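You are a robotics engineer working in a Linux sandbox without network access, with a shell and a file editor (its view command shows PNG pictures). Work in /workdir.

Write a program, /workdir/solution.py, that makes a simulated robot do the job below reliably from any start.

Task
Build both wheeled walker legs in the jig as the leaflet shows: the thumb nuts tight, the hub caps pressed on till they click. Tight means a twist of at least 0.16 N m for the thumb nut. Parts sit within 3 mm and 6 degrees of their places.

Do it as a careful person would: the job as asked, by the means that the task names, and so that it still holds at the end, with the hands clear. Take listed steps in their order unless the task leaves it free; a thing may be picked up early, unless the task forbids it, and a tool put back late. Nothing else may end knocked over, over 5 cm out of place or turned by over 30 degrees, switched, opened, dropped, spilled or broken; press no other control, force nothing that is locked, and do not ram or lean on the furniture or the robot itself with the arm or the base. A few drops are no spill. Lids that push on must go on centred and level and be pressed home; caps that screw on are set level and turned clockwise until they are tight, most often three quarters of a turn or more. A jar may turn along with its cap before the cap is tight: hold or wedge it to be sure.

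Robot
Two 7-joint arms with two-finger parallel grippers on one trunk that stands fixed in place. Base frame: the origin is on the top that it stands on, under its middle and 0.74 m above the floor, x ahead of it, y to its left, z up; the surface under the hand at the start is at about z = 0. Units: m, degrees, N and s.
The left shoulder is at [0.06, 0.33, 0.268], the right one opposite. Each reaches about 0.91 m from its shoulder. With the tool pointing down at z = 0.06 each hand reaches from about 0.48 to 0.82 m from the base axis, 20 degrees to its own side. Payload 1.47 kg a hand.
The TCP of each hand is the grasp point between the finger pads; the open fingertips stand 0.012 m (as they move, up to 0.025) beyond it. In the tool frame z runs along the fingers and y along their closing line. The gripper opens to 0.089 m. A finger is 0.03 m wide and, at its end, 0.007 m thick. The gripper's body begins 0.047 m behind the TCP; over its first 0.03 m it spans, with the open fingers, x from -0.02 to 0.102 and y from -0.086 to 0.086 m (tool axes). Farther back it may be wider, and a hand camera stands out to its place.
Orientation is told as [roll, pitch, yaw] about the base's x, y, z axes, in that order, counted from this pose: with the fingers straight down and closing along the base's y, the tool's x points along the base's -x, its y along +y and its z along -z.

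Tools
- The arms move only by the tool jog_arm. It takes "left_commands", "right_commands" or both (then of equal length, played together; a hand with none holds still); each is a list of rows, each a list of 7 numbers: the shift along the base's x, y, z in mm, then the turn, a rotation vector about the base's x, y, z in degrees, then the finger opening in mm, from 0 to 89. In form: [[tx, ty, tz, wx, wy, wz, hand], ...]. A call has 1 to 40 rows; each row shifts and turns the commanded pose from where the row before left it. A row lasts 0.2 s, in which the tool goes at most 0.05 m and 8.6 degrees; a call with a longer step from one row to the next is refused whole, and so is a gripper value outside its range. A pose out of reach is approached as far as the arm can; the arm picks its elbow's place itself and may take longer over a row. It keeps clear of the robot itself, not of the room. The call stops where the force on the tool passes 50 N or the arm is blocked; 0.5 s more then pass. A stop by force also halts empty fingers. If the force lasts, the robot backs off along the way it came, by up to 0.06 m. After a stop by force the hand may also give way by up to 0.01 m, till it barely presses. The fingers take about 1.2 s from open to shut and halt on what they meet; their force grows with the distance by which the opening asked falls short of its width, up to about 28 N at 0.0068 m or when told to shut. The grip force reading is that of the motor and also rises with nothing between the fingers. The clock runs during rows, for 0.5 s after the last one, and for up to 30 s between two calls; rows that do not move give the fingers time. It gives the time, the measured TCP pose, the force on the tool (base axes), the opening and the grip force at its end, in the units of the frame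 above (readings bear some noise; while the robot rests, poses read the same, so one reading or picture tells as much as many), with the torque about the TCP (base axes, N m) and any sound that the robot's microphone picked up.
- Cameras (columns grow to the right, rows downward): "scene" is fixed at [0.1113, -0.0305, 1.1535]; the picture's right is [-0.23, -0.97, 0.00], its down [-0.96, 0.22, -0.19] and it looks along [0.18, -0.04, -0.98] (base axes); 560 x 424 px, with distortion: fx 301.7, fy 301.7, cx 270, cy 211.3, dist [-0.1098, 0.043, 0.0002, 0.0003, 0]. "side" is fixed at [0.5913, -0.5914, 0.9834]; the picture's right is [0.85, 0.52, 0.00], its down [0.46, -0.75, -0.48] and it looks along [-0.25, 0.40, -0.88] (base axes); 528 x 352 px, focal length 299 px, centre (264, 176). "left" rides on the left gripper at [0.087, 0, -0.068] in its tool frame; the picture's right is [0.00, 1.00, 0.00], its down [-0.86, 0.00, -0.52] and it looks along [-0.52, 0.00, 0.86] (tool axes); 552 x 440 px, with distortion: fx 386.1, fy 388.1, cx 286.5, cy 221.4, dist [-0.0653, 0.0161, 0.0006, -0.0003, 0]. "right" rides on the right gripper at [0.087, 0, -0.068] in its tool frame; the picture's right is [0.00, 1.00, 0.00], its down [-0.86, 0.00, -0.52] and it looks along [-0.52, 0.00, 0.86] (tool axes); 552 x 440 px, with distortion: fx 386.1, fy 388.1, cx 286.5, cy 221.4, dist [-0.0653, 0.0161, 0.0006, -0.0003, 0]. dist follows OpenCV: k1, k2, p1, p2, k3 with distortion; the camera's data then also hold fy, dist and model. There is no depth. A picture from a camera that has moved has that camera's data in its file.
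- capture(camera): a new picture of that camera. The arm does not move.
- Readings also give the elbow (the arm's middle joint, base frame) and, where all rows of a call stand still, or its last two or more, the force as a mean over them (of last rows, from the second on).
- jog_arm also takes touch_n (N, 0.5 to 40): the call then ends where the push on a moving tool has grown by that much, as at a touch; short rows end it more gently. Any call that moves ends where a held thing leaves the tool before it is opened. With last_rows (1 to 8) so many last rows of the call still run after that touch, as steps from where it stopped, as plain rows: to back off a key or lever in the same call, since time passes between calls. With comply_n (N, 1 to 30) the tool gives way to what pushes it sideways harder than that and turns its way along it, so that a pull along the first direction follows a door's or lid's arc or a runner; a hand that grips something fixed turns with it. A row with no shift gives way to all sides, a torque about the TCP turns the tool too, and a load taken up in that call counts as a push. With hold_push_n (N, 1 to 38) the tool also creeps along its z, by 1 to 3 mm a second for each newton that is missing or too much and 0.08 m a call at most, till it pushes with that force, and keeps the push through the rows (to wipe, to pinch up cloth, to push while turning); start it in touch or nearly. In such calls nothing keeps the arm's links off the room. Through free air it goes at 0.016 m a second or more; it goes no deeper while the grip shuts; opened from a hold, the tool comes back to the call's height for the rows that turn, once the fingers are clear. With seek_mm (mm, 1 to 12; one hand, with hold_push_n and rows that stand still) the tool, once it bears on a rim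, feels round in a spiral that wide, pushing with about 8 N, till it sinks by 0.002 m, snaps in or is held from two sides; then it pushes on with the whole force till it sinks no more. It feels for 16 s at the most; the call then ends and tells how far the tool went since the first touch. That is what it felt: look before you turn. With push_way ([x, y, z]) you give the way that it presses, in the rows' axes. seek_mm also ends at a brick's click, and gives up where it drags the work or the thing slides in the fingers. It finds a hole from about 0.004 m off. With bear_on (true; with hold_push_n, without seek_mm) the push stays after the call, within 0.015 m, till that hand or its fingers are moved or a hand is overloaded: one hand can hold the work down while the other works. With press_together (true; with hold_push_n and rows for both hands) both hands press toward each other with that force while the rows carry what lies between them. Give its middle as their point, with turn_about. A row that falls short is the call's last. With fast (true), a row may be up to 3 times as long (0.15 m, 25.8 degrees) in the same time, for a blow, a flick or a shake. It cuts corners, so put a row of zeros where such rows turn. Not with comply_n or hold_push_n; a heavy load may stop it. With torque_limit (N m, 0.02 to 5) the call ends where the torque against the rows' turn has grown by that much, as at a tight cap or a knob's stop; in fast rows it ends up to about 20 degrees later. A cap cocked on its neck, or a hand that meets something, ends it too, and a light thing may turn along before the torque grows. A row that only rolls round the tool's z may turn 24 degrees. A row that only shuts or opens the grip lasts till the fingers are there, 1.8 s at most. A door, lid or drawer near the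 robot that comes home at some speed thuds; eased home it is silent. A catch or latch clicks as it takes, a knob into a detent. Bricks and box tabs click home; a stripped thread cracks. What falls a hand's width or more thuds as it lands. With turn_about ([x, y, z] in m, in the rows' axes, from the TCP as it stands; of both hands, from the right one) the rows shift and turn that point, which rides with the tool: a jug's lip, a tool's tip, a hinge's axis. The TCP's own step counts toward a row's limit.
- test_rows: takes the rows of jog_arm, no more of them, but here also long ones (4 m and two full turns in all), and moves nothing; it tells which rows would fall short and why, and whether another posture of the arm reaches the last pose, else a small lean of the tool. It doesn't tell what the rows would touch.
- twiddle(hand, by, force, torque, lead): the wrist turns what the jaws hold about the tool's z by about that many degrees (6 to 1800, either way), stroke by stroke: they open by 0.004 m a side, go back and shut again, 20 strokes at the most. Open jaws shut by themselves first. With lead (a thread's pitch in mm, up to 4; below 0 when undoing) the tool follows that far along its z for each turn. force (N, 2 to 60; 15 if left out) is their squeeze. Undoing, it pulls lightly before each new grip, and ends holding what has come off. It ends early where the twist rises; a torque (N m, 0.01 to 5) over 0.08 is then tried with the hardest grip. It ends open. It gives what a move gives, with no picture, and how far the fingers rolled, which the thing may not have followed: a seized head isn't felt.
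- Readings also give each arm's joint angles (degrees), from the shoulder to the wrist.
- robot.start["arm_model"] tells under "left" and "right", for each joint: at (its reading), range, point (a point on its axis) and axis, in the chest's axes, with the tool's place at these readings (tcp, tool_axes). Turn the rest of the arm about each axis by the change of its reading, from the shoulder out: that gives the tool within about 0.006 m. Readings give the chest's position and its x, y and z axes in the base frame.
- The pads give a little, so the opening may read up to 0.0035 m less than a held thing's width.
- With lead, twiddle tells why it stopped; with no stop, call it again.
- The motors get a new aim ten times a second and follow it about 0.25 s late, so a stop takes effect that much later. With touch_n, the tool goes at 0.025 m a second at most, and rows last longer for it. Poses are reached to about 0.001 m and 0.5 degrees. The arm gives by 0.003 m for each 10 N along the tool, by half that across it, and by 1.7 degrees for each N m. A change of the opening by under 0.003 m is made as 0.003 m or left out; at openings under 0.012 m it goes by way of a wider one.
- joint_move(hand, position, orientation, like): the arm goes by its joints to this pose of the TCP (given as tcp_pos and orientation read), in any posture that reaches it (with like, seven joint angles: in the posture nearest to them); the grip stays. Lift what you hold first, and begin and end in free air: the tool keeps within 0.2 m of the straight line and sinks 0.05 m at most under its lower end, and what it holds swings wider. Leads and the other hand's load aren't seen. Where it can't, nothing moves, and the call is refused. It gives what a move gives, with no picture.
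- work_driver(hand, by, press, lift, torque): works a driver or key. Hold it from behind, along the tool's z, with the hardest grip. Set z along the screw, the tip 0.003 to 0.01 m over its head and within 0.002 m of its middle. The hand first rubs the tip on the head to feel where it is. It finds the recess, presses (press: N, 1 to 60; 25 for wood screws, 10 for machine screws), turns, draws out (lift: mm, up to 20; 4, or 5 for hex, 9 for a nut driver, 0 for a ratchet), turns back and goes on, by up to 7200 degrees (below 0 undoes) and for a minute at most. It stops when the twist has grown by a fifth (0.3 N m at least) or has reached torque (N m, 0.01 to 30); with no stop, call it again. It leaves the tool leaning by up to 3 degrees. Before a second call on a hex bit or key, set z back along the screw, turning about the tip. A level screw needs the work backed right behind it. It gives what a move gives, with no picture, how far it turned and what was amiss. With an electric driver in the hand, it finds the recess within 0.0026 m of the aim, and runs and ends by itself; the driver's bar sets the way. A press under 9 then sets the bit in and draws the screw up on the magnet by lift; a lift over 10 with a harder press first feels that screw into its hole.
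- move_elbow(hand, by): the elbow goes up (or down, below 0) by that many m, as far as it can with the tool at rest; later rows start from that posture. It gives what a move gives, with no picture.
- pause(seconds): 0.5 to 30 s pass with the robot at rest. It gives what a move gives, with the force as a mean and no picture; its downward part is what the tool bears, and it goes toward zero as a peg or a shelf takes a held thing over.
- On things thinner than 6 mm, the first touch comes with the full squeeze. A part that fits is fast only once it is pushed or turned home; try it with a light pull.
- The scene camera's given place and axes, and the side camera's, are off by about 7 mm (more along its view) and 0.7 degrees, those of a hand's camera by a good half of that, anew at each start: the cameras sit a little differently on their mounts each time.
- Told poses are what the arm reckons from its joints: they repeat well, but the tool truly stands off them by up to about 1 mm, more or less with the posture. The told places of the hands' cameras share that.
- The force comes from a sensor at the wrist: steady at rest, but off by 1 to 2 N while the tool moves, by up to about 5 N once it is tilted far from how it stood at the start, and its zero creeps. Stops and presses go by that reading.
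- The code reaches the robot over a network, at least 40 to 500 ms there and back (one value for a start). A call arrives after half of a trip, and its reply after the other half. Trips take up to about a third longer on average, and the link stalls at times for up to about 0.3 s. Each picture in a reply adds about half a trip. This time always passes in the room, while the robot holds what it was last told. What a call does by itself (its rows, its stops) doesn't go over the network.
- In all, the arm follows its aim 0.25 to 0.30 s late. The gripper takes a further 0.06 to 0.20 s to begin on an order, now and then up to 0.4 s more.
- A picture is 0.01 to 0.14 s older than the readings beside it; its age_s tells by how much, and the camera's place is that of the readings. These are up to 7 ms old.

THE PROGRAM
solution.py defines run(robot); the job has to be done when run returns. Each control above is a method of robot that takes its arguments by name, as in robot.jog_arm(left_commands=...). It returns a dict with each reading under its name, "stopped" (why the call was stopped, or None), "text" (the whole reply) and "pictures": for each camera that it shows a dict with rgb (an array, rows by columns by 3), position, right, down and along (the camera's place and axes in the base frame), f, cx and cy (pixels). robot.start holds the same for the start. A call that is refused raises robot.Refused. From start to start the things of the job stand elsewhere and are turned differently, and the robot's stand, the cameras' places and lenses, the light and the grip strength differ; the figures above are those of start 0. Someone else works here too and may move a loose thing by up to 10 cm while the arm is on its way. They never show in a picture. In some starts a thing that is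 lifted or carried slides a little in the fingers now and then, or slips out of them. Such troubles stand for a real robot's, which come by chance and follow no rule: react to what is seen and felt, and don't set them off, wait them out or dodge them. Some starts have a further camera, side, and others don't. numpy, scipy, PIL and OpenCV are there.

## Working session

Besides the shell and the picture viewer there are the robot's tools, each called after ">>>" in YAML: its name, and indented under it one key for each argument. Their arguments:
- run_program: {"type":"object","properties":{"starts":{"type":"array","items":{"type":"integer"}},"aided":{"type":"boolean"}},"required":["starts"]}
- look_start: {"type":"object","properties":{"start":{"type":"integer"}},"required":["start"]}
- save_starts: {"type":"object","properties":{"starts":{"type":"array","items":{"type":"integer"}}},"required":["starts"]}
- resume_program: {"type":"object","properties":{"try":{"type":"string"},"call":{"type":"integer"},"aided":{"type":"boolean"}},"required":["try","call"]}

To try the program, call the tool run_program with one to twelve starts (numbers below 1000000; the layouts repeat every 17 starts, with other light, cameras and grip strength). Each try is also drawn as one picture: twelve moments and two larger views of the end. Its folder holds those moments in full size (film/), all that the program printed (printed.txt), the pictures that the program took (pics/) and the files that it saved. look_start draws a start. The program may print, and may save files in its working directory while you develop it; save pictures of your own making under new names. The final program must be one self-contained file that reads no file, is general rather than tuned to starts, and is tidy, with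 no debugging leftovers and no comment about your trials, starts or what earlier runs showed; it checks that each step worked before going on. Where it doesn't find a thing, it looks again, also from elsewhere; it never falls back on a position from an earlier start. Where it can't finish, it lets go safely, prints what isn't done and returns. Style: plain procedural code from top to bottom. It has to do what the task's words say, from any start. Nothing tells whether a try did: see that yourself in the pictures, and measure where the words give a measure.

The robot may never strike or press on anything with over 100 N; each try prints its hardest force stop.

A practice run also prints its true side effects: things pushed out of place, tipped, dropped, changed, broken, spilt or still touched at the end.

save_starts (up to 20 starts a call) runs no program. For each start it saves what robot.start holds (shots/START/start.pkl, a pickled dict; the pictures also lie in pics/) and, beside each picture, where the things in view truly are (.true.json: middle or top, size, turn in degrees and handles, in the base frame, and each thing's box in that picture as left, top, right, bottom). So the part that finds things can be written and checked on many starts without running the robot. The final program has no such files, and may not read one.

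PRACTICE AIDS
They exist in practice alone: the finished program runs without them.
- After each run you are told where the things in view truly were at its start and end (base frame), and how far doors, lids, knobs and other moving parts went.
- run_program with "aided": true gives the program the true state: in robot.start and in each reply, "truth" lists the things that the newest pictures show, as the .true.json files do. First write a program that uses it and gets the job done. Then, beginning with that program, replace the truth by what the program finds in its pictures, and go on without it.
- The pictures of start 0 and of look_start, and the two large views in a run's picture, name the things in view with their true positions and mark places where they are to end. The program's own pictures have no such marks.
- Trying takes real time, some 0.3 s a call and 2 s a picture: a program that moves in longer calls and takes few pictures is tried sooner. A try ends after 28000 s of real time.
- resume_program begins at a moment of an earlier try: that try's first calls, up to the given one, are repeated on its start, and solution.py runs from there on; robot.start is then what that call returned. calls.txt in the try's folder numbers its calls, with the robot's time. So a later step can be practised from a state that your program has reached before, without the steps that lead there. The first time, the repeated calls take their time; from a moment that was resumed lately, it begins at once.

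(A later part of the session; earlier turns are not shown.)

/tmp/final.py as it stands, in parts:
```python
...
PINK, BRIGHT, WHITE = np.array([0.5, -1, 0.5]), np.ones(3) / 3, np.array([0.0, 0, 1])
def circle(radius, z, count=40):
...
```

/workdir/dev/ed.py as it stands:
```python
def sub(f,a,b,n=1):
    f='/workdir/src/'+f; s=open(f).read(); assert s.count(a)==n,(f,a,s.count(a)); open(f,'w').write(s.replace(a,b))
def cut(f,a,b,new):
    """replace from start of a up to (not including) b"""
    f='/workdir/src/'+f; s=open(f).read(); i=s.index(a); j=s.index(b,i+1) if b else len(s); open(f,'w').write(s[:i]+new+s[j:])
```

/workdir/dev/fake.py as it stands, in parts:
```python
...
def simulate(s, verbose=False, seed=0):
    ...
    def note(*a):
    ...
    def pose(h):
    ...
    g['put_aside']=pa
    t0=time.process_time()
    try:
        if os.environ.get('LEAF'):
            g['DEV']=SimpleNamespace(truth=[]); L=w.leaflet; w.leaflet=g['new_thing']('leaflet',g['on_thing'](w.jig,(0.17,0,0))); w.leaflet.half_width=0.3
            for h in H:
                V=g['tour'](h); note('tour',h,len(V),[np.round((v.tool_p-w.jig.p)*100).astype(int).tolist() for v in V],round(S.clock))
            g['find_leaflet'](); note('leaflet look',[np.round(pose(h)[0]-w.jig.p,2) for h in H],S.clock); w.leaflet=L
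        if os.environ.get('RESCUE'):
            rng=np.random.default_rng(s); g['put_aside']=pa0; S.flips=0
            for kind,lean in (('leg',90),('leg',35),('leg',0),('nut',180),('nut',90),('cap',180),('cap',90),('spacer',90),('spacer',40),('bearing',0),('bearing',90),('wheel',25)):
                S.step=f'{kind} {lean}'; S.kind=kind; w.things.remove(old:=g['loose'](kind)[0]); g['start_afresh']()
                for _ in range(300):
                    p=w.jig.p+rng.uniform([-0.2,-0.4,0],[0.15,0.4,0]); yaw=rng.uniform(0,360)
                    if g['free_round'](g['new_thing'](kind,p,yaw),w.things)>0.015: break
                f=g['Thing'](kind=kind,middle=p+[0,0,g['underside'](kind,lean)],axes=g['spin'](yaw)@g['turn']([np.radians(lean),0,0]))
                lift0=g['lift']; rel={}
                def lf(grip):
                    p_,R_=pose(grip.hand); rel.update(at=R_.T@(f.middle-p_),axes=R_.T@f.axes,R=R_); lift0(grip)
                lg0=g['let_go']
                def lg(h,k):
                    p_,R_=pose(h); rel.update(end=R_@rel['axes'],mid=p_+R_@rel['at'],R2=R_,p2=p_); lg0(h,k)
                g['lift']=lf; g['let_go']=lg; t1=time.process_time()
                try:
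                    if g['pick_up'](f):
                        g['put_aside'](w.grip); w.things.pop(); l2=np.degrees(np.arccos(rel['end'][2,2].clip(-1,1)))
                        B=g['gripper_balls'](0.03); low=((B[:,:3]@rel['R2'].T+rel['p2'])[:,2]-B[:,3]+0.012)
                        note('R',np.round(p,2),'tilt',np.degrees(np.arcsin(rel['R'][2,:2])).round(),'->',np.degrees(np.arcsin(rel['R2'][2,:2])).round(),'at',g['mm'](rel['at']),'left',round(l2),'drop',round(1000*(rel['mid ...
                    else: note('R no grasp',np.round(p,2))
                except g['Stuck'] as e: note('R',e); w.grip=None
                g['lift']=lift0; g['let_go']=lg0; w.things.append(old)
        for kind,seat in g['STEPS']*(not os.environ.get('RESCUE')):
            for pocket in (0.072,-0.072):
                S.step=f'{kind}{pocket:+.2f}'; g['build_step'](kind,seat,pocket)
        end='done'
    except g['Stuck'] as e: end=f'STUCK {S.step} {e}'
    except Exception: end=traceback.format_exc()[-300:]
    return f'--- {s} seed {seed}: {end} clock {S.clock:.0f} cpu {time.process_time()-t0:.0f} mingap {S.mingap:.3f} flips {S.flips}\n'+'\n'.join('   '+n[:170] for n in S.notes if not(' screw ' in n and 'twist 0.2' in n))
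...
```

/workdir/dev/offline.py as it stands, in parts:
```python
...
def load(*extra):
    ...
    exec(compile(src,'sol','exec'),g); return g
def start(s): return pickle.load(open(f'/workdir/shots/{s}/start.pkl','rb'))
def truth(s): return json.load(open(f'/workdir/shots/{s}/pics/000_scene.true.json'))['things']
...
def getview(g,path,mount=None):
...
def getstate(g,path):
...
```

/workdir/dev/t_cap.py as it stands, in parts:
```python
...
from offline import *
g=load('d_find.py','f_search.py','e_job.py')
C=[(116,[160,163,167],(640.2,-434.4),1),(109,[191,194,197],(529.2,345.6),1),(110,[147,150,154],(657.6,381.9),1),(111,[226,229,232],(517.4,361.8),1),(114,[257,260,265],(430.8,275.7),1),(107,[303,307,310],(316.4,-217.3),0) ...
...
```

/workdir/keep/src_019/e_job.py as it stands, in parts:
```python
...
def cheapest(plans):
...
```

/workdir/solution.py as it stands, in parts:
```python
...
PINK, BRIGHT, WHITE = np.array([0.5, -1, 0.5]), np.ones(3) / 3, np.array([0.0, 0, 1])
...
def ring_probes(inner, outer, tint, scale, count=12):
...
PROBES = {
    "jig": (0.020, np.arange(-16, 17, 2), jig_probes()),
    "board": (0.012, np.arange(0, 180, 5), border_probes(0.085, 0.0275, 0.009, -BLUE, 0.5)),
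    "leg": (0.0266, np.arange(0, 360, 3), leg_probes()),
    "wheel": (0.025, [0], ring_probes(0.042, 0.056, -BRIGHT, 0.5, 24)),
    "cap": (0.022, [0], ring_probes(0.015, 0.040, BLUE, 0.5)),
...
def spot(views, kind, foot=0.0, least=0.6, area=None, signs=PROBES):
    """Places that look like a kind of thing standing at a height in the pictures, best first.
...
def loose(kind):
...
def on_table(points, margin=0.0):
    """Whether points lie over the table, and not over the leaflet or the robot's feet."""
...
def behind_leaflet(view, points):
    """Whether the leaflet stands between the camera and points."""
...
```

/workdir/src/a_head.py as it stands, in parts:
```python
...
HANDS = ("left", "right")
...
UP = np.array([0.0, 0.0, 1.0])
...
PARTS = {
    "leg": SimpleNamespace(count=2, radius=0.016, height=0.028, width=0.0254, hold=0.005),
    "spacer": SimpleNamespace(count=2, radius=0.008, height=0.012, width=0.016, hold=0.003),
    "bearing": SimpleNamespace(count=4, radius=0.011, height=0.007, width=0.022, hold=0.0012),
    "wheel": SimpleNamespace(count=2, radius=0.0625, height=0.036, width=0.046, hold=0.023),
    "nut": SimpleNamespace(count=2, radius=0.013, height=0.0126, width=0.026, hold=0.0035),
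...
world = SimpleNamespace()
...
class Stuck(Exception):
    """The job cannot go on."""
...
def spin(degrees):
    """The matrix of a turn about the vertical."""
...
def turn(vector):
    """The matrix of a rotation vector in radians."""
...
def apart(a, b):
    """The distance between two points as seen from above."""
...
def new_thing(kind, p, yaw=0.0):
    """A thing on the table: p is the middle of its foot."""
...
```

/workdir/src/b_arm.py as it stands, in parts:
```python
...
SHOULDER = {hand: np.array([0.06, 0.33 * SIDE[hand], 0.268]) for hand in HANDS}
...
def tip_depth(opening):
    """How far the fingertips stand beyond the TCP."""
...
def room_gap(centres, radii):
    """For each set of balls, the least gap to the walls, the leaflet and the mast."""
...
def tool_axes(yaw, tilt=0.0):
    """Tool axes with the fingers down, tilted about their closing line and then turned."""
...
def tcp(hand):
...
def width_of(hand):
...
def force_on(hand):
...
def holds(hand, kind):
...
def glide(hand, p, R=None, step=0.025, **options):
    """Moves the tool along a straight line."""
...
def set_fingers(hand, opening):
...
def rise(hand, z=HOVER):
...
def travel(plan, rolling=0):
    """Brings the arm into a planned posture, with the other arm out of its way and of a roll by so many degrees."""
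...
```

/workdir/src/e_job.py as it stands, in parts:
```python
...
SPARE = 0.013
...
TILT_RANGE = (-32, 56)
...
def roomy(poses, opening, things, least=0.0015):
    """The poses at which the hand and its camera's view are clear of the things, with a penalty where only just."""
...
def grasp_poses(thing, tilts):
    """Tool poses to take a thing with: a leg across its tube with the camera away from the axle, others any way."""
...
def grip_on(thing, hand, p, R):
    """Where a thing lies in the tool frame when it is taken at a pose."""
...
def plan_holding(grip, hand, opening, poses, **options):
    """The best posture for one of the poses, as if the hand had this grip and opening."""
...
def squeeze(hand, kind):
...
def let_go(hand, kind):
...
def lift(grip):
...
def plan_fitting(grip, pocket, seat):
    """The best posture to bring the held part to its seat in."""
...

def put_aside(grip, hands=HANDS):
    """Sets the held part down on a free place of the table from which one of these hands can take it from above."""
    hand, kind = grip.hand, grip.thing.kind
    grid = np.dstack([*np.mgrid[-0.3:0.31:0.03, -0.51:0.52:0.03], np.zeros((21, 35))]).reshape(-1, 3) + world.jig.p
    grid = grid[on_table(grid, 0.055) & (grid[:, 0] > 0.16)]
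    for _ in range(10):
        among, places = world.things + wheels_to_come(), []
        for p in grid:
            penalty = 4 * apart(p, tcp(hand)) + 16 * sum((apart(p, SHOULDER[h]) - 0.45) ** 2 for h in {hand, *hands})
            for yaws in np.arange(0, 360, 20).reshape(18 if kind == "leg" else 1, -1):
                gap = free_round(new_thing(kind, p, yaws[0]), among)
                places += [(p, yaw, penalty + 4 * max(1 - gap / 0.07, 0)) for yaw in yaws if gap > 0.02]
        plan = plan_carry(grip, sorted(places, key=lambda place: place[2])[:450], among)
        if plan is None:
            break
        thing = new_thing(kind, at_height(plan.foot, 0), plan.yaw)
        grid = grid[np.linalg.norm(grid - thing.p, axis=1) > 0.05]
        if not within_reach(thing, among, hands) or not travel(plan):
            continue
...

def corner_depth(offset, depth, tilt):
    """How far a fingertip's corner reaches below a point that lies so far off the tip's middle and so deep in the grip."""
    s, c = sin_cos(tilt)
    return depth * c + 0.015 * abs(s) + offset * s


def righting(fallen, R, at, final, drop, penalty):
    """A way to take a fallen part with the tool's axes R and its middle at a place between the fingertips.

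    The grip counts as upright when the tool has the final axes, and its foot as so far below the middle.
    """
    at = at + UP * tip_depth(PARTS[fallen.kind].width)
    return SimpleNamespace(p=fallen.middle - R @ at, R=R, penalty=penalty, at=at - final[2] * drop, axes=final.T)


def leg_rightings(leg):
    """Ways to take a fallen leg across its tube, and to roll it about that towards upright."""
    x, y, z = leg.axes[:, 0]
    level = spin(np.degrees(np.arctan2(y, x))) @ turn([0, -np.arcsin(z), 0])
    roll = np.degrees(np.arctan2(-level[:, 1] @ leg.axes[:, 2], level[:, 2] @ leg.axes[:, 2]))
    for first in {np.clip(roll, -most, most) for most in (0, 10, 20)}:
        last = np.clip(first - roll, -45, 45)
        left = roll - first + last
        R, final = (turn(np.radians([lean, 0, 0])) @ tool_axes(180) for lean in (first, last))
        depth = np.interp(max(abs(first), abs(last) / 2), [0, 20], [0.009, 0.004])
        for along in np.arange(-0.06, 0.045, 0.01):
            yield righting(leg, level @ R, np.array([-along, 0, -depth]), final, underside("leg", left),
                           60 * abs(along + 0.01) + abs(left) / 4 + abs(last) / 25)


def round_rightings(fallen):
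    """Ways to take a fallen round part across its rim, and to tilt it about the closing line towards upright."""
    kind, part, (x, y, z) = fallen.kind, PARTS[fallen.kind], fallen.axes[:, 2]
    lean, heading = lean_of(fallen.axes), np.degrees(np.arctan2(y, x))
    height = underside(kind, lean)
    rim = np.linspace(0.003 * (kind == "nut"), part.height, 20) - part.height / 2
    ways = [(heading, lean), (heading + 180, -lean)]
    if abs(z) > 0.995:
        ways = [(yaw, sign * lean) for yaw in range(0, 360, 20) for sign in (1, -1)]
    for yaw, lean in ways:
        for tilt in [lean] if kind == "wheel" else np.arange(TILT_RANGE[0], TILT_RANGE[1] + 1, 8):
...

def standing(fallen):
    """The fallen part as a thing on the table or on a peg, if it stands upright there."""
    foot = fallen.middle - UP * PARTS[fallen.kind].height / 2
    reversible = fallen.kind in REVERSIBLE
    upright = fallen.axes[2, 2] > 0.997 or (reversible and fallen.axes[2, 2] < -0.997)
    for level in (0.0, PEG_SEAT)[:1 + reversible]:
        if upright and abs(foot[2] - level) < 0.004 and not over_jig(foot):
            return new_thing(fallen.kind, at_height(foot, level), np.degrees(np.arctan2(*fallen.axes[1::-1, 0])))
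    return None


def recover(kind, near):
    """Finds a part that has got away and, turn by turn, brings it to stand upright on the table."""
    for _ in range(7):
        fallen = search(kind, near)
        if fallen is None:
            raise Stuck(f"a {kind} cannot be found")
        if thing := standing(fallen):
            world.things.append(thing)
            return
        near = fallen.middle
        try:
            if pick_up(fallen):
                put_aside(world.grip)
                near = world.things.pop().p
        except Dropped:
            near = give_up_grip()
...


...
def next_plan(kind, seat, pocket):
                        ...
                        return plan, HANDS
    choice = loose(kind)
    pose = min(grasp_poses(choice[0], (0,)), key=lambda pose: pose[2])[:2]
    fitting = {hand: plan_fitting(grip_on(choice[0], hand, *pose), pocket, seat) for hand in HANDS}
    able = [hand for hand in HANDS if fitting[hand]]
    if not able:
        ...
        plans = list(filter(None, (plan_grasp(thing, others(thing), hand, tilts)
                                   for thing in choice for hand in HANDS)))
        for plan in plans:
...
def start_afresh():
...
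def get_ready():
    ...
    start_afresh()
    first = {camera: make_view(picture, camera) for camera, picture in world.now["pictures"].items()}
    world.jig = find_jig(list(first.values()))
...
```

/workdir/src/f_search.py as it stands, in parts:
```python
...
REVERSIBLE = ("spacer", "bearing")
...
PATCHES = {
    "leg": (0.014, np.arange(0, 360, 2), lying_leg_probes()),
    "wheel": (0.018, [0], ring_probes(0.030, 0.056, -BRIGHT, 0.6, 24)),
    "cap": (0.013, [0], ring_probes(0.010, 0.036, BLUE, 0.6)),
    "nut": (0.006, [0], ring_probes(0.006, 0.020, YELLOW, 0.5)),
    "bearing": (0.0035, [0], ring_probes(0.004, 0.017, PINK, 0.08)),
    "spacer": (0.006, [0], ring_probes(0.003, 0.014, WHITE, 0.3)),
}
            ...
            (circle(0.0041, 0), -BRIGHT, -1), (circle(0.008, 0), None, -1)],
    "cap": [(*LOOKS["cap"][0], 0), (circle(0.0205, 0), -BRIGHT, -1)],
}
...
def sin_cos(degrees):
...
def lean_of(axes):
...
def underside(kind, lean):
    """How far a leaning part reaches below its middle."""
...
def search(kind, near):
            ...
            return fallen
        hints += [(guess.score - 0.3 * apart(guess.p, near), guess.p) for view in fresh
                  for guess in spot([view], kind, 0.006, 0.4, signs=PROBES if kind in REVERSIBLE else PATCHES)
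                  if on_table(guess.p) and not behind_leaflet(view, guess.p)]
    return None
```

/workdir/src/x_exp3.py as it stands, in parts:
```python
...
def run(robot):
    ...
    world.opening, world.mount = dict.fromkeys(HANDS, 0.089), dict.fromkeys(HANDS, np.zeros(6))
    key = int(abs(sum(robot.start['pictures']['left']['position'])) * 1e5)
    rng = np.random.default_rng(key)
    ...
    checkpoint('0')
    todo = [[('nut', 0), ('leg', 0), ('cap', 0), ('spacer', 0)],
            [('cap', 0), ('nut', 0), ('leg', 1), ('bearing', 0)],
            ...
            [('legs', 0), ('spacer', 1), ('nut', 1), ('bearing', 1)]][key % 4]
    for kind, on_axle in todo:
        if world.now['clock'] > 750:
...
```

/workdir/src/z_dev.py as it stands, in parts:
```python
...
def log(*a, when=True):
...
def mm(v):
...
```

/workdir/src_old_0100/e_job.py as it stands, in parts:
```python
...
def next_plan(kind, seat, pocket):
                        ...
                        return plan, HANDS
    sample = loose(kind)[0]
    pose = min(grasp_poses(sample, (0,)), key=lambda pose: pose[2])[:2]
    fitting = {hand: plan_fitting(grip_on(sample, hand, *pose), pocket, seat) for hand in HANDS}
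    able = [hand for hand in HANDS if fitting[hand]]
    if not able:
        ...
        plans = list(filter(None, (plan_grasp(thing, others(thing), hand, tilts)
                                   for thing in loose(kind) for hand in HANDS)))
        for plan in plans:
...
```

```bash
cd /workdir/dev; cat > e1.py <<'EOF'
from ed import *
sub('f_search.py','(circle(0.0205, 0), -BRIGHT, -1)','(circle(0.0195, 0.0014), -BRIGHT, -1)')
sub('e_job.py','''def put_aside(grip, hands=HANDS):
    """Sets the held part down on a free place of the table from which one of these hands can take it from above."""
''','''def elbow_room(p):
    """How far a place on the table is from the walls, the leaflet, the mast and the arms' feet."""
    feet = min(apart(p, SHOULDER[hand]) for hand in HANDS) - 0.1
    return min(feet, room_gap((p + UP * 0.1)[None, None], np.zeros(1))[0])


def put_aside(grip, hands=HANDS, room=0.0):
    """Sets the held part down on a free place, with so much room if it can, for one of these hands to take it."""
''')
sub('e_job.py','''for h in {hand, *hands})
''','''for h in {hand, *hands})
            penalty += 70 * max(room - elbow_room(p), 0)
''')
cut('e_job.py','def corner_depth','def standing','''def corner_depth(offset, depth, tilt):
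    """How far a fingertip's corner reaches below a point so far off the tip's middle and so deep in the grip."""
    s, c = sin_cos(tilt)
    return depth * c + 0.015 * abs(s) + offset * s


def righting(fallen, R, at, final, drop, penalty):
    """A way to take a fallen part with the tool's axes R and its middle at a place between the fingertips.

    The grip counts as upright when the tool has the final axes, and its foot as so far below the middle.
    """
    at = at + UP * tip_depth(PARTS[fallen.kind].width)
    return SimpleNamespace(p=fallen.middle - R @ at, R=R, penalty=penalty, at=at - final[2] * drop, axes=final.T)


def leg_rightings(leg):
    """Ways to take a fallen leg across its tube, and to roll it about that towards upright."""
    x, y, z = leg.axes[:, 0]
    level = spin(np.degrees(np.arctan2(y, x))) @ turn([0, -np.arcsin(z), 0])
    roll = np.degrees(np.arctan2(-level[:, 1] @ leg.axes[:, 2], level[:, 2] @ leg.axes[:, 2]))
    for first in {np.clip(roll, -most, most) for most in (0, 10, 20)}:
        last = np.clip(first - roll, -45, 45)
        left = roll - first + last
        R, final = (turn(np.radians([lean, 0, 0])) @ tool_axes(180) for lean in (first, last))
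        deepest = np.interp(max(abs(first), abs(last) / 2), [0, 20], [0.009, 0.004])
        for along, depth in product(np.arange(-0.06, 0.045, 0.01), {deepest, 0.004}):
            yield righting(leg, level @ R, np.array([-along, 0, -depth]), final, underside("leg", left),
                           60 * abs(along + 0.01) + abs(left) / 4 + abs(last) / 25 + 400 * (deepest - depth))


def rim_grips(kind, lean, tilt):
    """The offsets and depths at which tilted fingertips that stay off the table hold a leaning part, and by how much."""
    part, (s, c) = PARTS[kind], sin_cos(lean - tilt)
    rim = np.linspace(0.003 * (kind == "nut"), part.height, 20) - part.height / 2
    for offset in [0] if kind == "wheel" else np.arange(-3, 4) * 0.004:
        depth = min(part.height / 2 - part.hold + 0.002 * abs(s),
                    (underside(kind, lean) - 0.0015 - corner_depth(offset, 0, tilt)) / sin_cos(tilt)[1])
        held = np.ptp(rim) * np.mean((depth + rim * c > 0.0015) & (np.abs(offset - rim * s) < 0.0135))
        if held > 0.0032:
            yield offset, depth, held


def round_rightings(fallen):
    """Ways to take a fallen round part across its rim, and to tilt it about the closing line towards upright.

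    A part that is left leaning by under 42 degrees drops upright, and one left on its side needs a further turn.
    """
    kind, (x, y, z), (least, most) = fallen.kind, fallen.axes[:, 2], TILT_RANGE
    heading, lean = np.degrees(np.arctan2(y, x)), lean_of(fallen.axes)
    sides = [(heading + 90 * (1 - sign) + off, sign * lean, abs(off) / 3) for sign in (1, -1) for off in (-12, 0, 12)]
    if abs(z) > 0.995:
        sides = [(yaw, sign * lean, 0) for sign in (1, -1) for yaw in range(0, 360, 20)]
    for yaw, lean, askew in sides:
        tilts = [np.clip(lean, least, most)] if kind == "wheel" else range(least, most + 1, 8)
        for tilt, aim in product(tilts, (0, 180, -180) if kind in REVERSIBLE else (0,)):
            last = np.clip(tilt - lean + aim, least, most)
            left = lean - aim - tilt + last
            penalty = np.interp(abs(left), [0, 15, 42, 46, 80, 100, 108], [0, 0.4, 7, 28, 22, 22, 30])
            for offset, depth, held in rim_grips(kind, lean, tilt):
                fall = max(corner_depth(offset, depth, last) + 0.001 - underside(kind, left), 0)
                more = 400 * fall + 600 * max(0.009 - held, 0) + 30 * abs(offset) + (abs(tilt) + abs(last)) / 40
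                yield righting(fallen, tool_axes(yaw, tilt), np.array([offset, 0, -depth]), tool_axes(0, last),
                               underside(kind, left) + fall, penalty + askew + more)


def plan_righting(fallen):
    """The best posture to take a fallen part in, with the way of taking it."""
    ways = leg_rightings(fallen) if fallen.kind == "leg" else round_rightings(fallen)
    ways, plans = sorted(ways, key=lambda way: way.penalty), []
    for spare in (SPARE, 0.006):
        opening = PARTS[fallen.kind].width + spare
        poses = roomy([(way.p, way.R, way.penalty) for way in ways], opening, world.things, least=0.0005)
        for hand, most in product(HANDS, (len(poses) // 20 + 3, len(poses) // 4 + 3, len(poses))):
            if plan := plan_holding(None, hand, opening, poses[:most]):
                plan.opening, plan.cost = opening, plan.cost + 400 * (SPARE - spare)
                plan.way = next(way for way in ways if (way.p == plan.p).all() and (way.R == plan.R).all())
                plans.append(plan)
    return cheapest(plans)


def pick_up(fallen):
    """Takes a fallen part so that setting it down turns it towards upright; tells whether it did."""
    for _ in range(4):
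        plan = plan_righting(fallen)
        log("pick up", plan and (plan.hand, round(plan.cost, 1), plan.opening, mm(plan.p), np.round(plan.R[2], 2)))
        if plan is None:
            raise Stuck(f"a fallen {fallen.kind} lies where no hand can take it")
        set_fingers(plan.hand, plan.opening)
        if travel(plan):
            break
    else:
        return False
    hand, way, kind = plan.hand, plan.way, fallen.kind
    for back, step in ((0.035, 0.005), (0.012, 0.003), (0.0, 0.001)):
        if glide(hand, way.p - way.R[:, 2] * back, way.R, step=step, touch_n=4):
            break
    log("   at it", mm(tcp(hand) - way.p), force_on(hand), "final", np.round(way.axes[:, 2], 2), mm(way.at))
    if np.linalg.norm(tcp(hand) - way.p) < 0.004:
        squeeze(hand, kind)
        log("   width", width_of(hand))
        if holds(hand, kind):
            lift(SimpleNamespace(hand=hand, thing=new_thing(kind, fallen.middle), at=way.at, axes=way.axes))
            return True
        let_go(hand, kind)
    glide(hand, way.p - way.R[:, 2] * 0.035, step=0.008)
    rise(hand)
    return False


''')
sub('e_job.py','''                put_aside(world.grip)
                near =''','''                put_aside(world.grip, room=0.2)
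                near =''')
sub('e_job.py','''    for _ in range(7):
        fallen = search''','''    for _ in range(9):
        start_afresh()
        fallen = search''') if False else None
sub('e_job.py','''    for _ in range(7):
        fallen = search''','''    for _ in range(9):
        fallen = search''')
EOF
python3 e1.py; sed -n 1,19p ../src/a_head.py
```

```text
"""Builds two wheeled walker legs in their jig.

The order is the leaflet's, two of each: leg, spacer, bearing, wheel, bearing,
thumb nut, hub cap. Lengths are in metres and angles in degrees unless noted.
"""
from types import SimpleNamespace

import cv2
import numpy as np
from scipy.sparse.csgraph import dijkstra
from scipy.spatial.transform import Rotation

HANDS = ("left", "right")
OTHER = {"left": "right", "right": "left"}
SIDE = {"left": 1.0, "right": -1.0}
UP = np.array([0.0, 0.0, 1.0])
DOWN = np.diag([-1.0, 1.0, -1.0])
STILL = np.zeros(3)
HOVER = 0.185
```

```bash
cd /workdir/dev; python3 - <<'EOF'
from ed import *
sub('a_head.py','from types import SimpleNamespace\n','from itertools import product\nfrom types import SimpleNamespace\n')
s=open('fake.py').read()
a=s.index("        if os.environ.get('RESCUE'):"); b=s.index("        for kind,seat in g['STEPS']*")
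new='''        if os.environ.get('RESCUE'):
            rng=np.random.default_rng(s+100*seed); g['put_aside']=pa0; S.flips=0; lift0=g['lift']; lg0=g['let_go']; F=SimpleNamespace()
            def place(kind,p,yaw,lean): F.f=g['Thing'](kind=kind,middle=g['at_height'](p,g['support'](p)+g['underside'](kind,lean)),axes=g['spin'](yaw)@g['turn']([np.radians(lean),0,0])); F.story.append(f"{lean}@{np.round(p[:2],2)}")
            def lf(grip):
                p_,R_=pose(grip.hand); F.at,F.axes=R_.T@(F.f.middle-p_),R_.T@F.f.axes; lift0(grip)
            def lg(h,k):
                p_,R_=pose(h); A=R_@F.axes; l=g['lean_of'](A); F.story.append(f'left{l:.0f}')
                if k in g['REVERSIBLE']: l=min(l,180-l)
                yaw=np.degrees(np.arctan2(*A[1::-1,0])) if k=='leg' else np.degrees(np.arctan2(A[1,2],A[0,2]))+90
                place(k,p_+R_@F.at,yaw,0 if l<45 else 90 if l<115 else 180); lg0(h,k)
            g['lift']=lf; g['let_go']=lg; g['search']=lambda kind,near: F.f
            for kind,seat in g['STEPS']:
                for lean in {'leg':(90,),'spacer':(90,),'nut':(90,180),'cap':(90,180)}.get(kind,()):
                    S.step=f'{kind} {lean}'; S.kind=kind; w.things.remove(old:=g['loose'](kind)[0]); g['start_afresh'](); F.story=[]
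                    for _ in range(500):
                        p=(old.p+rng.random()*(g['axle_of'](0.072)-old.p)+rng.normal(size=3)*0.06)*[1,1,0]; yaw=rng.uniform(0,360)
                        B=g['part_balls'](kind); C=g['on_thing'](g['new_thing'](kind,g['at_height'](p,g['support'](p)+0.004),yaw),B[:,:3])
                        if g['on_table'](C,0.02).all() and g['table_gap'](C[None],B[:,3]*0.95,g['footprints'](w.things)[int(kind!='leg' and g['over_jig'](p,-0.01)):])[0]>0.001: break
                    place(kind,p,yaw,lean); t1=time.process_time()
                    try: g['recover'](kind,p); w.things.pop(); res='OK'
                    except g['Stuck'] as e: res='FAIL '+str(e)[:30]; w.grip=None
                    note('R',res,'jig' if g['over_jig'](p) else '',*F.story,f'cpu{time.process_time()-t1:.0f}'); w.things.append(old)
                for pocket in (0.072,-0.072):
                    t=g['loose'](kind)[0]; t.built=True; t.yaw=0.; t.p=g['on_thing'](w.jig,(0,pocket,seat)) if kind=='leg' else g['at_height'](g['axle_of'](pocket),seat); w.stacks[pocket].append(t)
'''
open('fake.py','w').write(s[:a]+new+s[b:])
EOF
time RESCUE=1 timeout 550 python3 fake.py 0 1 3 4 5 7 > /tmp/f1.txt 2>&1; cut -c1-170 /tmp/f1.txt
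```

```text
--- 0 seed 0: done clock 390 cpu 35 mingap 0.008 flips 0
   leg 90 R OK  90@[ 0.4  -0.34] left35 0@[ 0.39 -0.58] cpu5
   spacer 90 R OK jig 90@[ 0.28 -0.16] left154 0@[0.3  0.05] cpu4
   nut 90 R OK  90@[0.17 0.1 ] left10 0@[0.36 0.05] cpu4
   nut 180 R OK  180@[ 0.38 -0.45] left100 90@[0.39 0.05] left10 0@[0.39 0.05] cpu7
   cap 90 R OK  90@[ 0.33 -0.02] left74 90@[0.36 0.05] left10 0@[0.36 0.05] cpu7
   cap 180 R OK  180@[ 0.26 -0.4 ] left100 90@[0.33 0.08] left10 0@[0.33 0.08] cpu8
--- 1 seed 0: done clock 360 cpu 34 mingap 0.018 flips 0
   leg 90 R OK  90@[ 0.15 -0.12] left25 0@[0.6  0.36] cpu7
   spacer 90 R OK  90@[0.46 0.22] left26 0@[0.57 0.36] cpu4
   nut 90 R OK  90@[0.27 0.12] left12 0@[0.33 0.15] cpu4
   nut 180 R OK  180@[ 0.25 -0.22] left100 90@[0.39 0.15] left18 0@[0.36 0.18] cpu8
   cap 90 R OK  90@[0.75 0.35] left2 0@[0.39 0.15] cpu3
   cap 180 R OK  180@[ 0.16 -0.02] left92 90@[0.39 0.18] left18 0@[0.39 0.15] cpu8
--- 3 seed 0: done clock 358 cpu 32 mingap 0.022 flips 0
   leg 90 R OK  90@[ 0.26 -0.15] left25 0@[0.34 0.29] cpu6
   spacer 90 R OK  90@[0.33 0.2 ] left154 0@[0.34 0.35] cpu4
   nut 90 R OK  90@[0.44 0.15] left18 0@[0.34 0.23] cpu3
   nut 180 R OK  180@[ 0.46 -0.18] left100 90@[ 0.34 -0.19] left18 0@[0.34 0.23] cpu7
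   cap 90 R OK  90@[0.38 0.26] left2 0@[0.34 0.23] cpu3
   cap 180 R OK  180@[ 0.24 -0.19] left92 90@[0.34 0.23] left18 0@[0.34 0.26] cpu8
--- 4 seed 0: done clock 356 cpu 33 mingap 0.023 flips 0
   leg 90 R OK  90@[0.22 0.05] left25 0@[0.49 0.31] cpu6
   spacer 90 R OK  90@[0.27 0.14] left154 0@[0.46 0.31] cpu4
   nut 90 R OK  90@[0.15 0.15] left42 0@[0.34 0.1 ] cpu4
   nut 180 R OK jig 180@[ 0.29 -0.13] left100 90@[0.31 0.07] left34 0@[0.37 0.1 ] cpu8
   cap 90 R OK  90@[0.39 0.03] left18 0@[0.31 0.1 ] cpu3
   cap 180 R OK jig 180@[ 0.3  -0.13] left100 90@[0.34 0.1 ] left2 0@[0.31 0.1 ] cpu8
--- 5 seed 0: done clock 217 cpu 27 mingap 0.022 flips 0
   leg 90 R OK  90@[ 0.42 -0.33] left25 0@[ 0.52 -0.43] cpu6
   spacer 90 R OK  90@[0.44 0.37] left26 0@[0.37 0.38] cpu3
   nut 90 R FAIL a fallen nut lies where no han  90@[ 0.15 -0.02] cpu3
   nut 180 R FAIL a fallen nut lies where no han  180@[0.15 0.03] cpu3
   cap 90 R OK  90@[0.32 0.17] left18 0@[0.37 0.29] cpu4
   cap 180 R OK  180@[ 0.25 -0.26] left100 90@[ 0.34 -0.22] left10 0@[ 0.34 -0.25] cpu8
--- 7 seed 0: done clock 373 cpu 33 mingap 0.023 flips 0
   leg 90 R OK  90@[ 0.11 -0.05] left25 0@[ 0.33 -0.42] cpu7
   spacer 90 R OK  90@[0.34 0.1 ] left26 0@[ 0.42 -0.36] cpu4
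   nut 90 R OK  90@[0.26 0.33] left10 0@[0.33 0.21] cpu4
   nut 180 R OK jig 180@[ 0.37 -0.04] left100 90@[0.33 0.15] left10 0@[0.36 0.18] cpu8
   cap 90 R OK  90@[0.34 0.1 ] left10 0@[0.36 0.18] cpu4
   cap 180 R OK  180@[ 0.21 -0.34] left92 90@[ 0.39 -0.3 ] left10 0@[0.39 0.15] cpu7
real	1m43.076s
user	3m10.169s
sys	0m3.315s
```

```bash
cd /workdir/dev; cat > t_sp.py <<'EOF'
import os; os.environ['OMP_NUM_THREADS']='1'
from offline import *
import glob
for s,lo,hi,true in ((109,306,332,(409,365)),(103,300,365,(426,-334)),(116,186,197,(421,207))):
    g=load('d_find.py','f_search.py','e_job.py'); d=f'/workdir/runs/021_start{s}/'; w=getstate(g,d+'state_0.pkl')
    print(s)
    for f in [f for f in sorted(glob.glob(d+'view_*.pkl')) if lo<=int(f[-8:-4])<=hi][:7]:
        v=getview(g,f)
        for name in ('PROBES','PATCHES'):
            G=[x for x in g['spot']([g['without_known'](v,'spacer')],'spacer',0.006,0.4,signs=g[name]) if g['on_table'](x.p) and not g['behind_leaflet'](v,x.p)]
            print('  ',v.n,name,len(G),[(round(x.score,2),'T' if g['apart'](x.p,np.array(true)/1e3)<0.02 else np.round(x.p[:2]*1e3).astype(int).tolist()) for x in G[:5]])
EOF
python3 t_sp.py | cut -c1-200; sed -n 60,94p ../src/d_find.py
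```

```text
109
   309 PROBES 6 [(0.58, [416, 143]), (0.58, [431, 158]), (0.52, [459, 134]), (0.51, [455, 124]), (0.5, [459, 148])]
   309 PATCHES 6 [(0.99, 'T'), (0.82, [405, 191]), (0.82, [428, 197]), (0.8, [456, 124]), (0.79, [419, 194])]
   312 PROBES 6 [(0.51, 'T'), (0.5, [439, 150]), (0.46, [451, 258]), (0.42, [420, 156]), (0.41, [460, 313])]
   312 PATCHES 6 [(1.0, 'T'), (0.82, [470, 175]), (0.74, [464, 183]), (0.72, [450, 259]), (0.67, [431, 154])]
   315 PROBES 6 [(0.54, [431, 156]), (0.52, [425, 197]), (0.5, [442, 195]), (0.49, [450, 191]), (0.49, [407, 195])]
   315 PATCHES 6 [(0.88, [436, 78]), (0.86, [431, 102]), (0.86, [472, 162]), (0.85, [438, 184]), (0.83, [425, 189])]
   318 PROBES 6 [(0.56, [219, 8]), (0.55, [252, 50]), (0.54, [224, 61]), (0.52, [227, 49]), (0.51, [75, 177])]
   318 PATCHES 6 [(0.87, [88, 219]), (0.85, [100, 214]), (0.85, [110, 213]), (0.85, [142, 164]), (0.83, [54, 156])]
   321 PROBES 6 [(0.53, [423, 197]), (0.51, [477, 404]), (0.5, [434, 197]), (0.46, 'T'), (0.45, [444, 194])]
   321 PATCHES 6 [(0.93, 'T'), (0.85, [417, 189]), (0.82, [430, 186]), (0.82, [475, 402]), (0.8, [408, 188])]
   324 PROBES 6 [(0.79, [407, 66]), (0.62, [437, 142]), (0.59, [437, 152]), (0.59, [224, 56]), (0.53, [221, 29])]
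   324 PATCHES 6 [(0.94, [214, 54]), (0.89, [212, 64]), (0.88, [209, 27]), (0.88, [208, 1]), (0.88, [247, 44])]
   328 PROBES 6 [(0.6, [416, 147]), (0.54, [461, 150]), (0.52, [458, 159]), (0.52, [431, 130]), (0.52, [418, 156])]
   328 PATCHES 6 [(0.85, [545, 25]), (0.84, [456, 142]), (0.84, [462, 150]), (0.81, [375, 147]), (0.81, [422, 94])]
103
   301 PROBES 6 [(0.65, [456, -217]), (0.62, [412, -304]), (0.58, [430, -220]), (0.56, [427, -306]), (0.55, [308, -226])]
   301 PATCHES 6 [(1.0, 'T'), (0.98, [425, -305]), (0.96, [397, -305]), (0.95, [371, -303]), (0.94, [344, -303])]
   304 PROBES 6 [(0.81, [394, -300]), (0.79, [368, -300]), (0.77, [420, -300]), (0.73, [341, -300]), (0.73, [316, -300])]
   304 PATCHES 6 [(1.0, 'T'), (0.95, [383, -297]), (0.92, [409, -299]), (0.88, [438, -300]), (0.87, [300, -297])]
   307 PROBES 6 [(0.54, [308, -224]), (0.54, [278, -201]), (0.53, [427, -304]), (0.53, [421, -462]), (0.52, [295, -302])]
   307 PATCHES 6 [(1.0, 'T'), (0.96, [317, -294]), (0.95, [397, -296]), (0.95, [424, -296]), (0.94, [370, -294])]
   310 PROBES 6 [(0.74, [412, -306]), (0.72, [386, -306]), (0.66, [361, -304]), (0.65, [427, -306]), (0.56, [400, -304])]
   310 PATCHES 6 [(1.0, 'T'), (0.99, [425, -306]), (0.99, [398, -306]), (0.98, [371, -306]), (0.96, [344, -306])]
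   313 PROBES 6 [(0.79, [369, -300]), (0.79, [343, -300]), (0.77, [394, -300]), (0.77, [421, -300]), (0.73, [318, -300])]
   313 PATCHES 6 [(1.0, 'T'), (0.92, [439, -299]), (0.91, [385, -299]), (0.89, [358, -300]), (0.87, [331, -299])]
   316 PROBES 6 [(0.64, [400, -198]), (0.61, [427, -305]), (0.6, [374, -305]), (0.59, [347, -304]), (0.58, [400, -305])]
   316 PATCHES 6 [(1.0, 'T'), (0.97, [346, -296]), (0.96, [318, -296]), (0.96, [398, -298]), (0.96, [373, -296])]
   319 PROBES 6 [(0.77, [412, -306]), (0.73, [402, -183]), (0.72, [456, -219]), (0.7, [482, -218]), (0.69, [387, -306])]
   319 PATCHES 6 [(1.0, 'T'), (0.98, [372, -307]), (0.98, [398, -307]), (0.97, [426, -307]), (0.97, [345, -307])]
116
   190 PROBES 6 [(0.51, 'T'), (0.51, [376, 69]), (0.51, [596, 270]), (0.5, [550, 264]), (0.49, [385, 67])]
   190 PATCHES 6 [(0.99, 'T'), (0.86, [608, 298]), (0.86, 'T'), (0.86, [624, 294]), (0.81, [380, 64])]
   193 PROBES 6 [(0.83, [364, 72]), (0.71, [403, 64]), (0.61, [389, 60]), (0.58, [588, 295]), (0.58, 'T')]
   193 PATCHES 6 [(0.91, 'T'), (0.91, [398, 61]), (0.86, [584, 340]), (0.84, [388, 60]), (0.83, [598, 254])]
   196 PROBES 6 [(0.7, [400, 77]), (0.58, [386, 73]), (0.51, [276, 17]), (0.49, 'T'), (0.48, [259, 244])]
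   196 PATCHES 6 [(0.97, 'T'), (0.85, [252, 243]), (0.84, [248, 254]), (0.83, [246, 216]), (0.82, [250, 232])]
        coarse = np.dstack([*np.mgrid[-0.3:1.0:0.02, -1.0:1.0:0.02], np.full((65, 100), foot + height)])
        seen = coarse[in_plain_view(views[0], coarse)][:, :2]
        if not len(seen):
            return []
        area = seen.min(0) - 0.02, seen.max(0) + 0.02
    xs, ys = (low + CELL * np.arange(-margin, margin + (high - low) / CELL) for low, high in zip(*area))
    points = np.dstack([*np.meshgrid(xs, ys, indexing="ij"), np.full((len(xs), len(ys)), foot + height)])
    logs = np.array([np.log(pixels(view.rgb, project(view, points)) + 4) for view in views])
    plain = np.array([in_plain_view(view, points) for view in views])
    tints = {tuple(tint): np.where(plain, logs @ tint, np.nan).astype(np.float32) for _, _, tint in probes}

    def shifted(tint, point, yaw):
        i, j = margin + np.round(spin(yaw)[:2, :2] @ point / CELL).astype(int)
        return tints[tuple(tint)][:, i:i + len(xs) - 2 * margin, j:j + len(ys) - 2 * margin]

    best = np.zeros((len(xs) - 2 * margin, len(ys) - 2 * margin), np.float32)
    best_yaw, needed = best.copy(), (0.4 if kind == "jig" else 0.9) * len(probes) * (len(views) + 1) / 2
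    for yaw in yaws:
        total, count = np.zeros((2, len(views), *best.shape), np.float32)
        for inside, outside, tint in probes:
            contrast = np.clip(shifted(tint, inside, yaw) - shifted(tint, outside, yaw), -1, 1)
            known = contrast == contrast
            np.add(total, contrast, out=total, where=known)
            count += known
        score = cv2.GaussianBlur(total.sum(0) / np.maximum(count.sum(0), needed), (0, 0), 0.7)
        best_yaw[score > best], best = yaw, np.maximum(best, score)
    things = []
    while best.max() > least and len(things) < 6:
        i, j = np.unravel_index(np.argmax(best), best.shape)
        things.append(new_thing(kind, (xs[i + margin], ys[j + margin], foot), best_yaw[i, j]))
        things[-1].score = float(best[i, j])
        cv2.circle(best, (int(j), int(i)), int(0.6 * margin), 0, -1)
    return things
```

```bash
cd /workdir/dev; cat > t_sp.py <<'EOF'
import os; os.environ['OMP_NUM_THREADS']='1'
from offline import *
import glob
for s,lo,hi,true in ((109,306,332,(409,365)),(103,300,365,(426,-334)),(116,186,197,(421,207)),(116,214,223,(327,151)),(107,330,350,(678,415))):
    g=load('d_find.py','f_search.py','e_job.py'); d=f'/workdir/runs/021_start{s}/'; w=getstate(g,d+'state_0.pkl')
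    V=[g['without_known'](getview(g,f),'spacer') for f in sorted(glob.glob(d+'view_*.pkl')) if lo<=int(f[-8:-4])<=hi][:6]
    for name,signs in [('PROBES',g['PROBES'])]+[(f'{r} {sc}',{'spacer':(0.006,[0],g['ring_probes'](r,0.014,g['WHITE'],sc))}) for r in (0.003,0.0055) for sc in (0.3,0.5,0.7)]:
        G=[x for v in V for x in g['spot']([v],'spacer',0.006,0.4,signs=signs) if g['on_table'](x.p)]
        T=[round(x.score,2) for x in G if g['apart'](x.p,np.array(true)/1e3)<0.02]; Fa=[round(x.score,2) for x in G if g['apart'](x.p,np.array(true)/1e3)>=0.02]
        print(s,name,'true',sorted(T)[::-1][:3],'false',sorted(Fa)[::-1][:5])
EOF
python3 t_sp.py | cut -c1-200
```

```text
109 PROBES true [0.51, 0.46] false [0.79, 0.62, 0.59, 0.59, 0.58]
109 0.003 0.3 true [1.0, 0.99, 0.93] false [0.94, 0.89, 0.88, 0.88, 0.88]
109 0.003 0.5 true [0.93, 0.88, 0.7] false [0.91, 0.85, 0.85, 0.84, 0.83]
109 0.003 0.7 true [0.8, 0.73] false [0.87, 0.79, 0.79, 0.78, 0.78]
109 0.0055 0.3 true [0.91, 0.89, 0.69] false [0.91, 0.87, 0.85, 0.83, 0.83]
109 0.0055 0.5 true [0.75, 0.75] false [0.82, 0.8, 0.78, 0.77, 0.76]
109 0.0055 0.7 true [0.66, 0.59] false [0.74, 0.74, 0.72, 0.71, 0.7]
103 PROBES true [] false [0.81, 0.79, 0.79, 0.79, 0.77]
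103 0.003 0.3 true [1.0, 1.0, 1.0] false [0.99, 0.99, 0.98, 0.98, 0.97]
103 0.003 0.5 true [1.0, 1.0, 1.0] false [0.96, 0.95, 0.94, 0.94, 0.93]
103 0.003 0.7 true [1.0, 0.99, 0.97] false [0.91, 0.9, 0.88, 0.88, 0.87]
103 0.0055 0.3 true [0.97, 0.96, 0.91] false [0.97, 0.93, 0.91, 0.91, 0.9]
103 0.0055 0.5 true [0.96, 0.94, 0.87] false [0.89, 0.86, 0.83, 0.83, 0.82]
103 0.0055 0.7 true [0.9, 0.89, 0.81] false [0.81, 0.79, 0.77, 0.75, 0.74]
116 PROBES true [0.58, 0.51, 0.49] false [0.83, 0.71, 0.7, 0.61, 0.58]
116 0.003 0.3 true [0.99, 0.97, 0.91] false [0.91, 0.86, 0.86, 0.86, 0.85]
116 0.003 0.5 true [0.98, 0.97, 0.91] false [0.82, 0.8, 0.8, 0.79, 0.78]
116 0.003 0.7 true [0.97, 0.94, 0.9] false [0.78, 0.73, 0.7, 0.7, 0.69]
116 0.0055 0.3 true [0.94, 0.92, 0.86] false [0.87, 0.82, 0.82, 0.81, 0.8]
116 0.0055 0.5 true [0.93, 0.91, 0.84] false [0.8, 0.75, 0.74, 0.72, 0.72]
116 0.0055 0.7 true [0.92, 0.88, 0.82] false [0.69, 0.68, 0.64, 0.64, 0.63]
116 PROBES true [0.9, 0.86, 0.78] false [0.75, 0.63, 0.6, 0.59, 0.54]
116 0.003 0.3 true [] false [0.91, 0.86, 0.86, 0.85, 0.85]
116 0.003 0.5 true [] false [0.83, 0.82, 0.8, 0.79, 0.79]
116 0.003 0.7 true [] false [0.77, 0.76, 0.74, 0.73, 0.73]
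116 0.0055 0.3 true [0.85] false [0.84, 0.83, 0.8, 0.8, 0.79]
116 0.0055 0.5 true [0.74] false [0.77, 0.75, 0.74, 0.73, 0.71]
116 0.0055 0.7 true [0.57] false [0.68, 0.67, 0.64, 0.64, 0.63]
107 PROBES true [0.84, 0.81, 0.81] false [0.56, 0.49, 0.48, 0.46, 0.46]
107 0.003 0.3 true [] false [0.9, 0.86, 0.85, 0.81, 0.81]
107 0.003 0.5 true [] false [0.86, 0.8, 0.78, 0.76, 0.75]
107 0.003 0.7 true [] false [0.78, 0.74, 0.73, 0.7, 0.68]
107 0.0055 0.3 true [0.74, 0.72, 0.68] false [0.84, 0.7, 0.69, 0.68, 0.67]
107 0.0055 0.5 true [0.6, 0.58] false [0.75, 0.63, 0.62, 0.61, 0.61]
107 0.0055 0.7 true [0.44, 0.43] false [0.65, 0.59, 0.59, 0.57, 0.55]
```

```bash
cd /workdir/dev; python3 - <<'EOF'
from ed import *
import pickle
sub('f_search.py','ring_probes(0.003, 0.014, WHITE, 0.3)','ring_probes(0.003, 0.014, WHITE, 0.6)')
sub('f_search.py','''        hints += [(guess.score - 0.3 * apart(guess.p, near), guess.p) for view in fresh
                  for guess in spot([view], kind, 0.006, 0.4, signs=PROBES if kind in REVERSIBLE else PATCHES)
                  if on_table(guess.p) and not behind_leaflet(view, guess.p)]
''','''        for view, signs in product(fresh, [PATCHES] * (kind != "bearing") + [PROBES] * (kind in REVERSIBLE)):
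            hints += [(guess.score - 0.3 * apart(guess.p, near), guess.p)
                      for guess in spot([view], kind, 0.006, 0.4, signs=signs)
                      if on_table(guess.p) and not behind_leaflet(view, guess.p)]
''')
sub('e_job.py','''    choice = loose(kind)
    pose = min(grasp_poses(choice[0], (0,)), key=lambda pose: pose[2])[:2]
    fitting = {hand: plan_fitting(grip_on(choice[0], hand, *pose), pocket, seat) for hand in HANDS}
''','''    sample = loose(kind)[0]
    pose = min(grasp_poses(sample, (0,)), key=lambda pose: pose[2])[:2]
    fitting = {hand: plan_fitting(grip_on(sample, hand, *pose), pocket, seat) for hand in HANDS}
''')
sub('e_job.py','for thing in choice for hand in HANDS','for thing in loose(kind) for hand in HANDS')
plans={1:[('leg',1),('cap',0),('cap',0)],3:[('legs',0),('spacer',1),('nut',1)],4:[('legs',0),('bearing',1),('wheel',1)],7:[('cap',0),('spacer',0),('nut',0)],8:[('leg',1),('leg',1),('nut',0)],9:[('legs',0),('wheel',1),('cap',1)]}
keys={int(abs(sum(pickle.load(open(f'/workdir/shots/{s}/start.pkl','rb'))['pictures']['left']['position']))*1e3):p for s,p in plans.items()}
print(keys)
cut('x_exp3.py',"    todo = [[('nut', 0)","    for kind, on_axle in todo",f"    plans = {keys}\n    todo = plans[min(plans, key=lambda k: abs(k - key / 100))]\n")
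sub('x_exp3.py',"> 750","> 620")
EOF
cd ..; cat build.sh; ./build.sh src/e_job.py src/z_dev.py src/x_exp3.py; python3 -m py_compile solution.py; cd dev; (timeout 1500 python3 fake.py > /tmp/f_all.txt 2>&1 &)
```

```text
{718: [('leg', 1), ('cap', 0), ('cap', 0)], 698: [('legs', 0), ('spacer', 1), ('nut', 1)], 736: [('legs', 0), ('bearing', 1), ('wheel', 1)], 862: [('cap', 0), ('spacer', 0), ('nut', 0)], 606: [('leg', 1), ('leg', 1), ('nut', 0)], 634: [('legs', 0), ('wheel', 1), ('cap', 1)]}
#!/bin/sh
# usage: build.sh [job files...]
cd /workdir; cat src/a_head.py src/b_arm.py src/c_vision.py src/d_find.py src/f_search.py "$@" > solution.py; python3 -m py_compile solution.py
```

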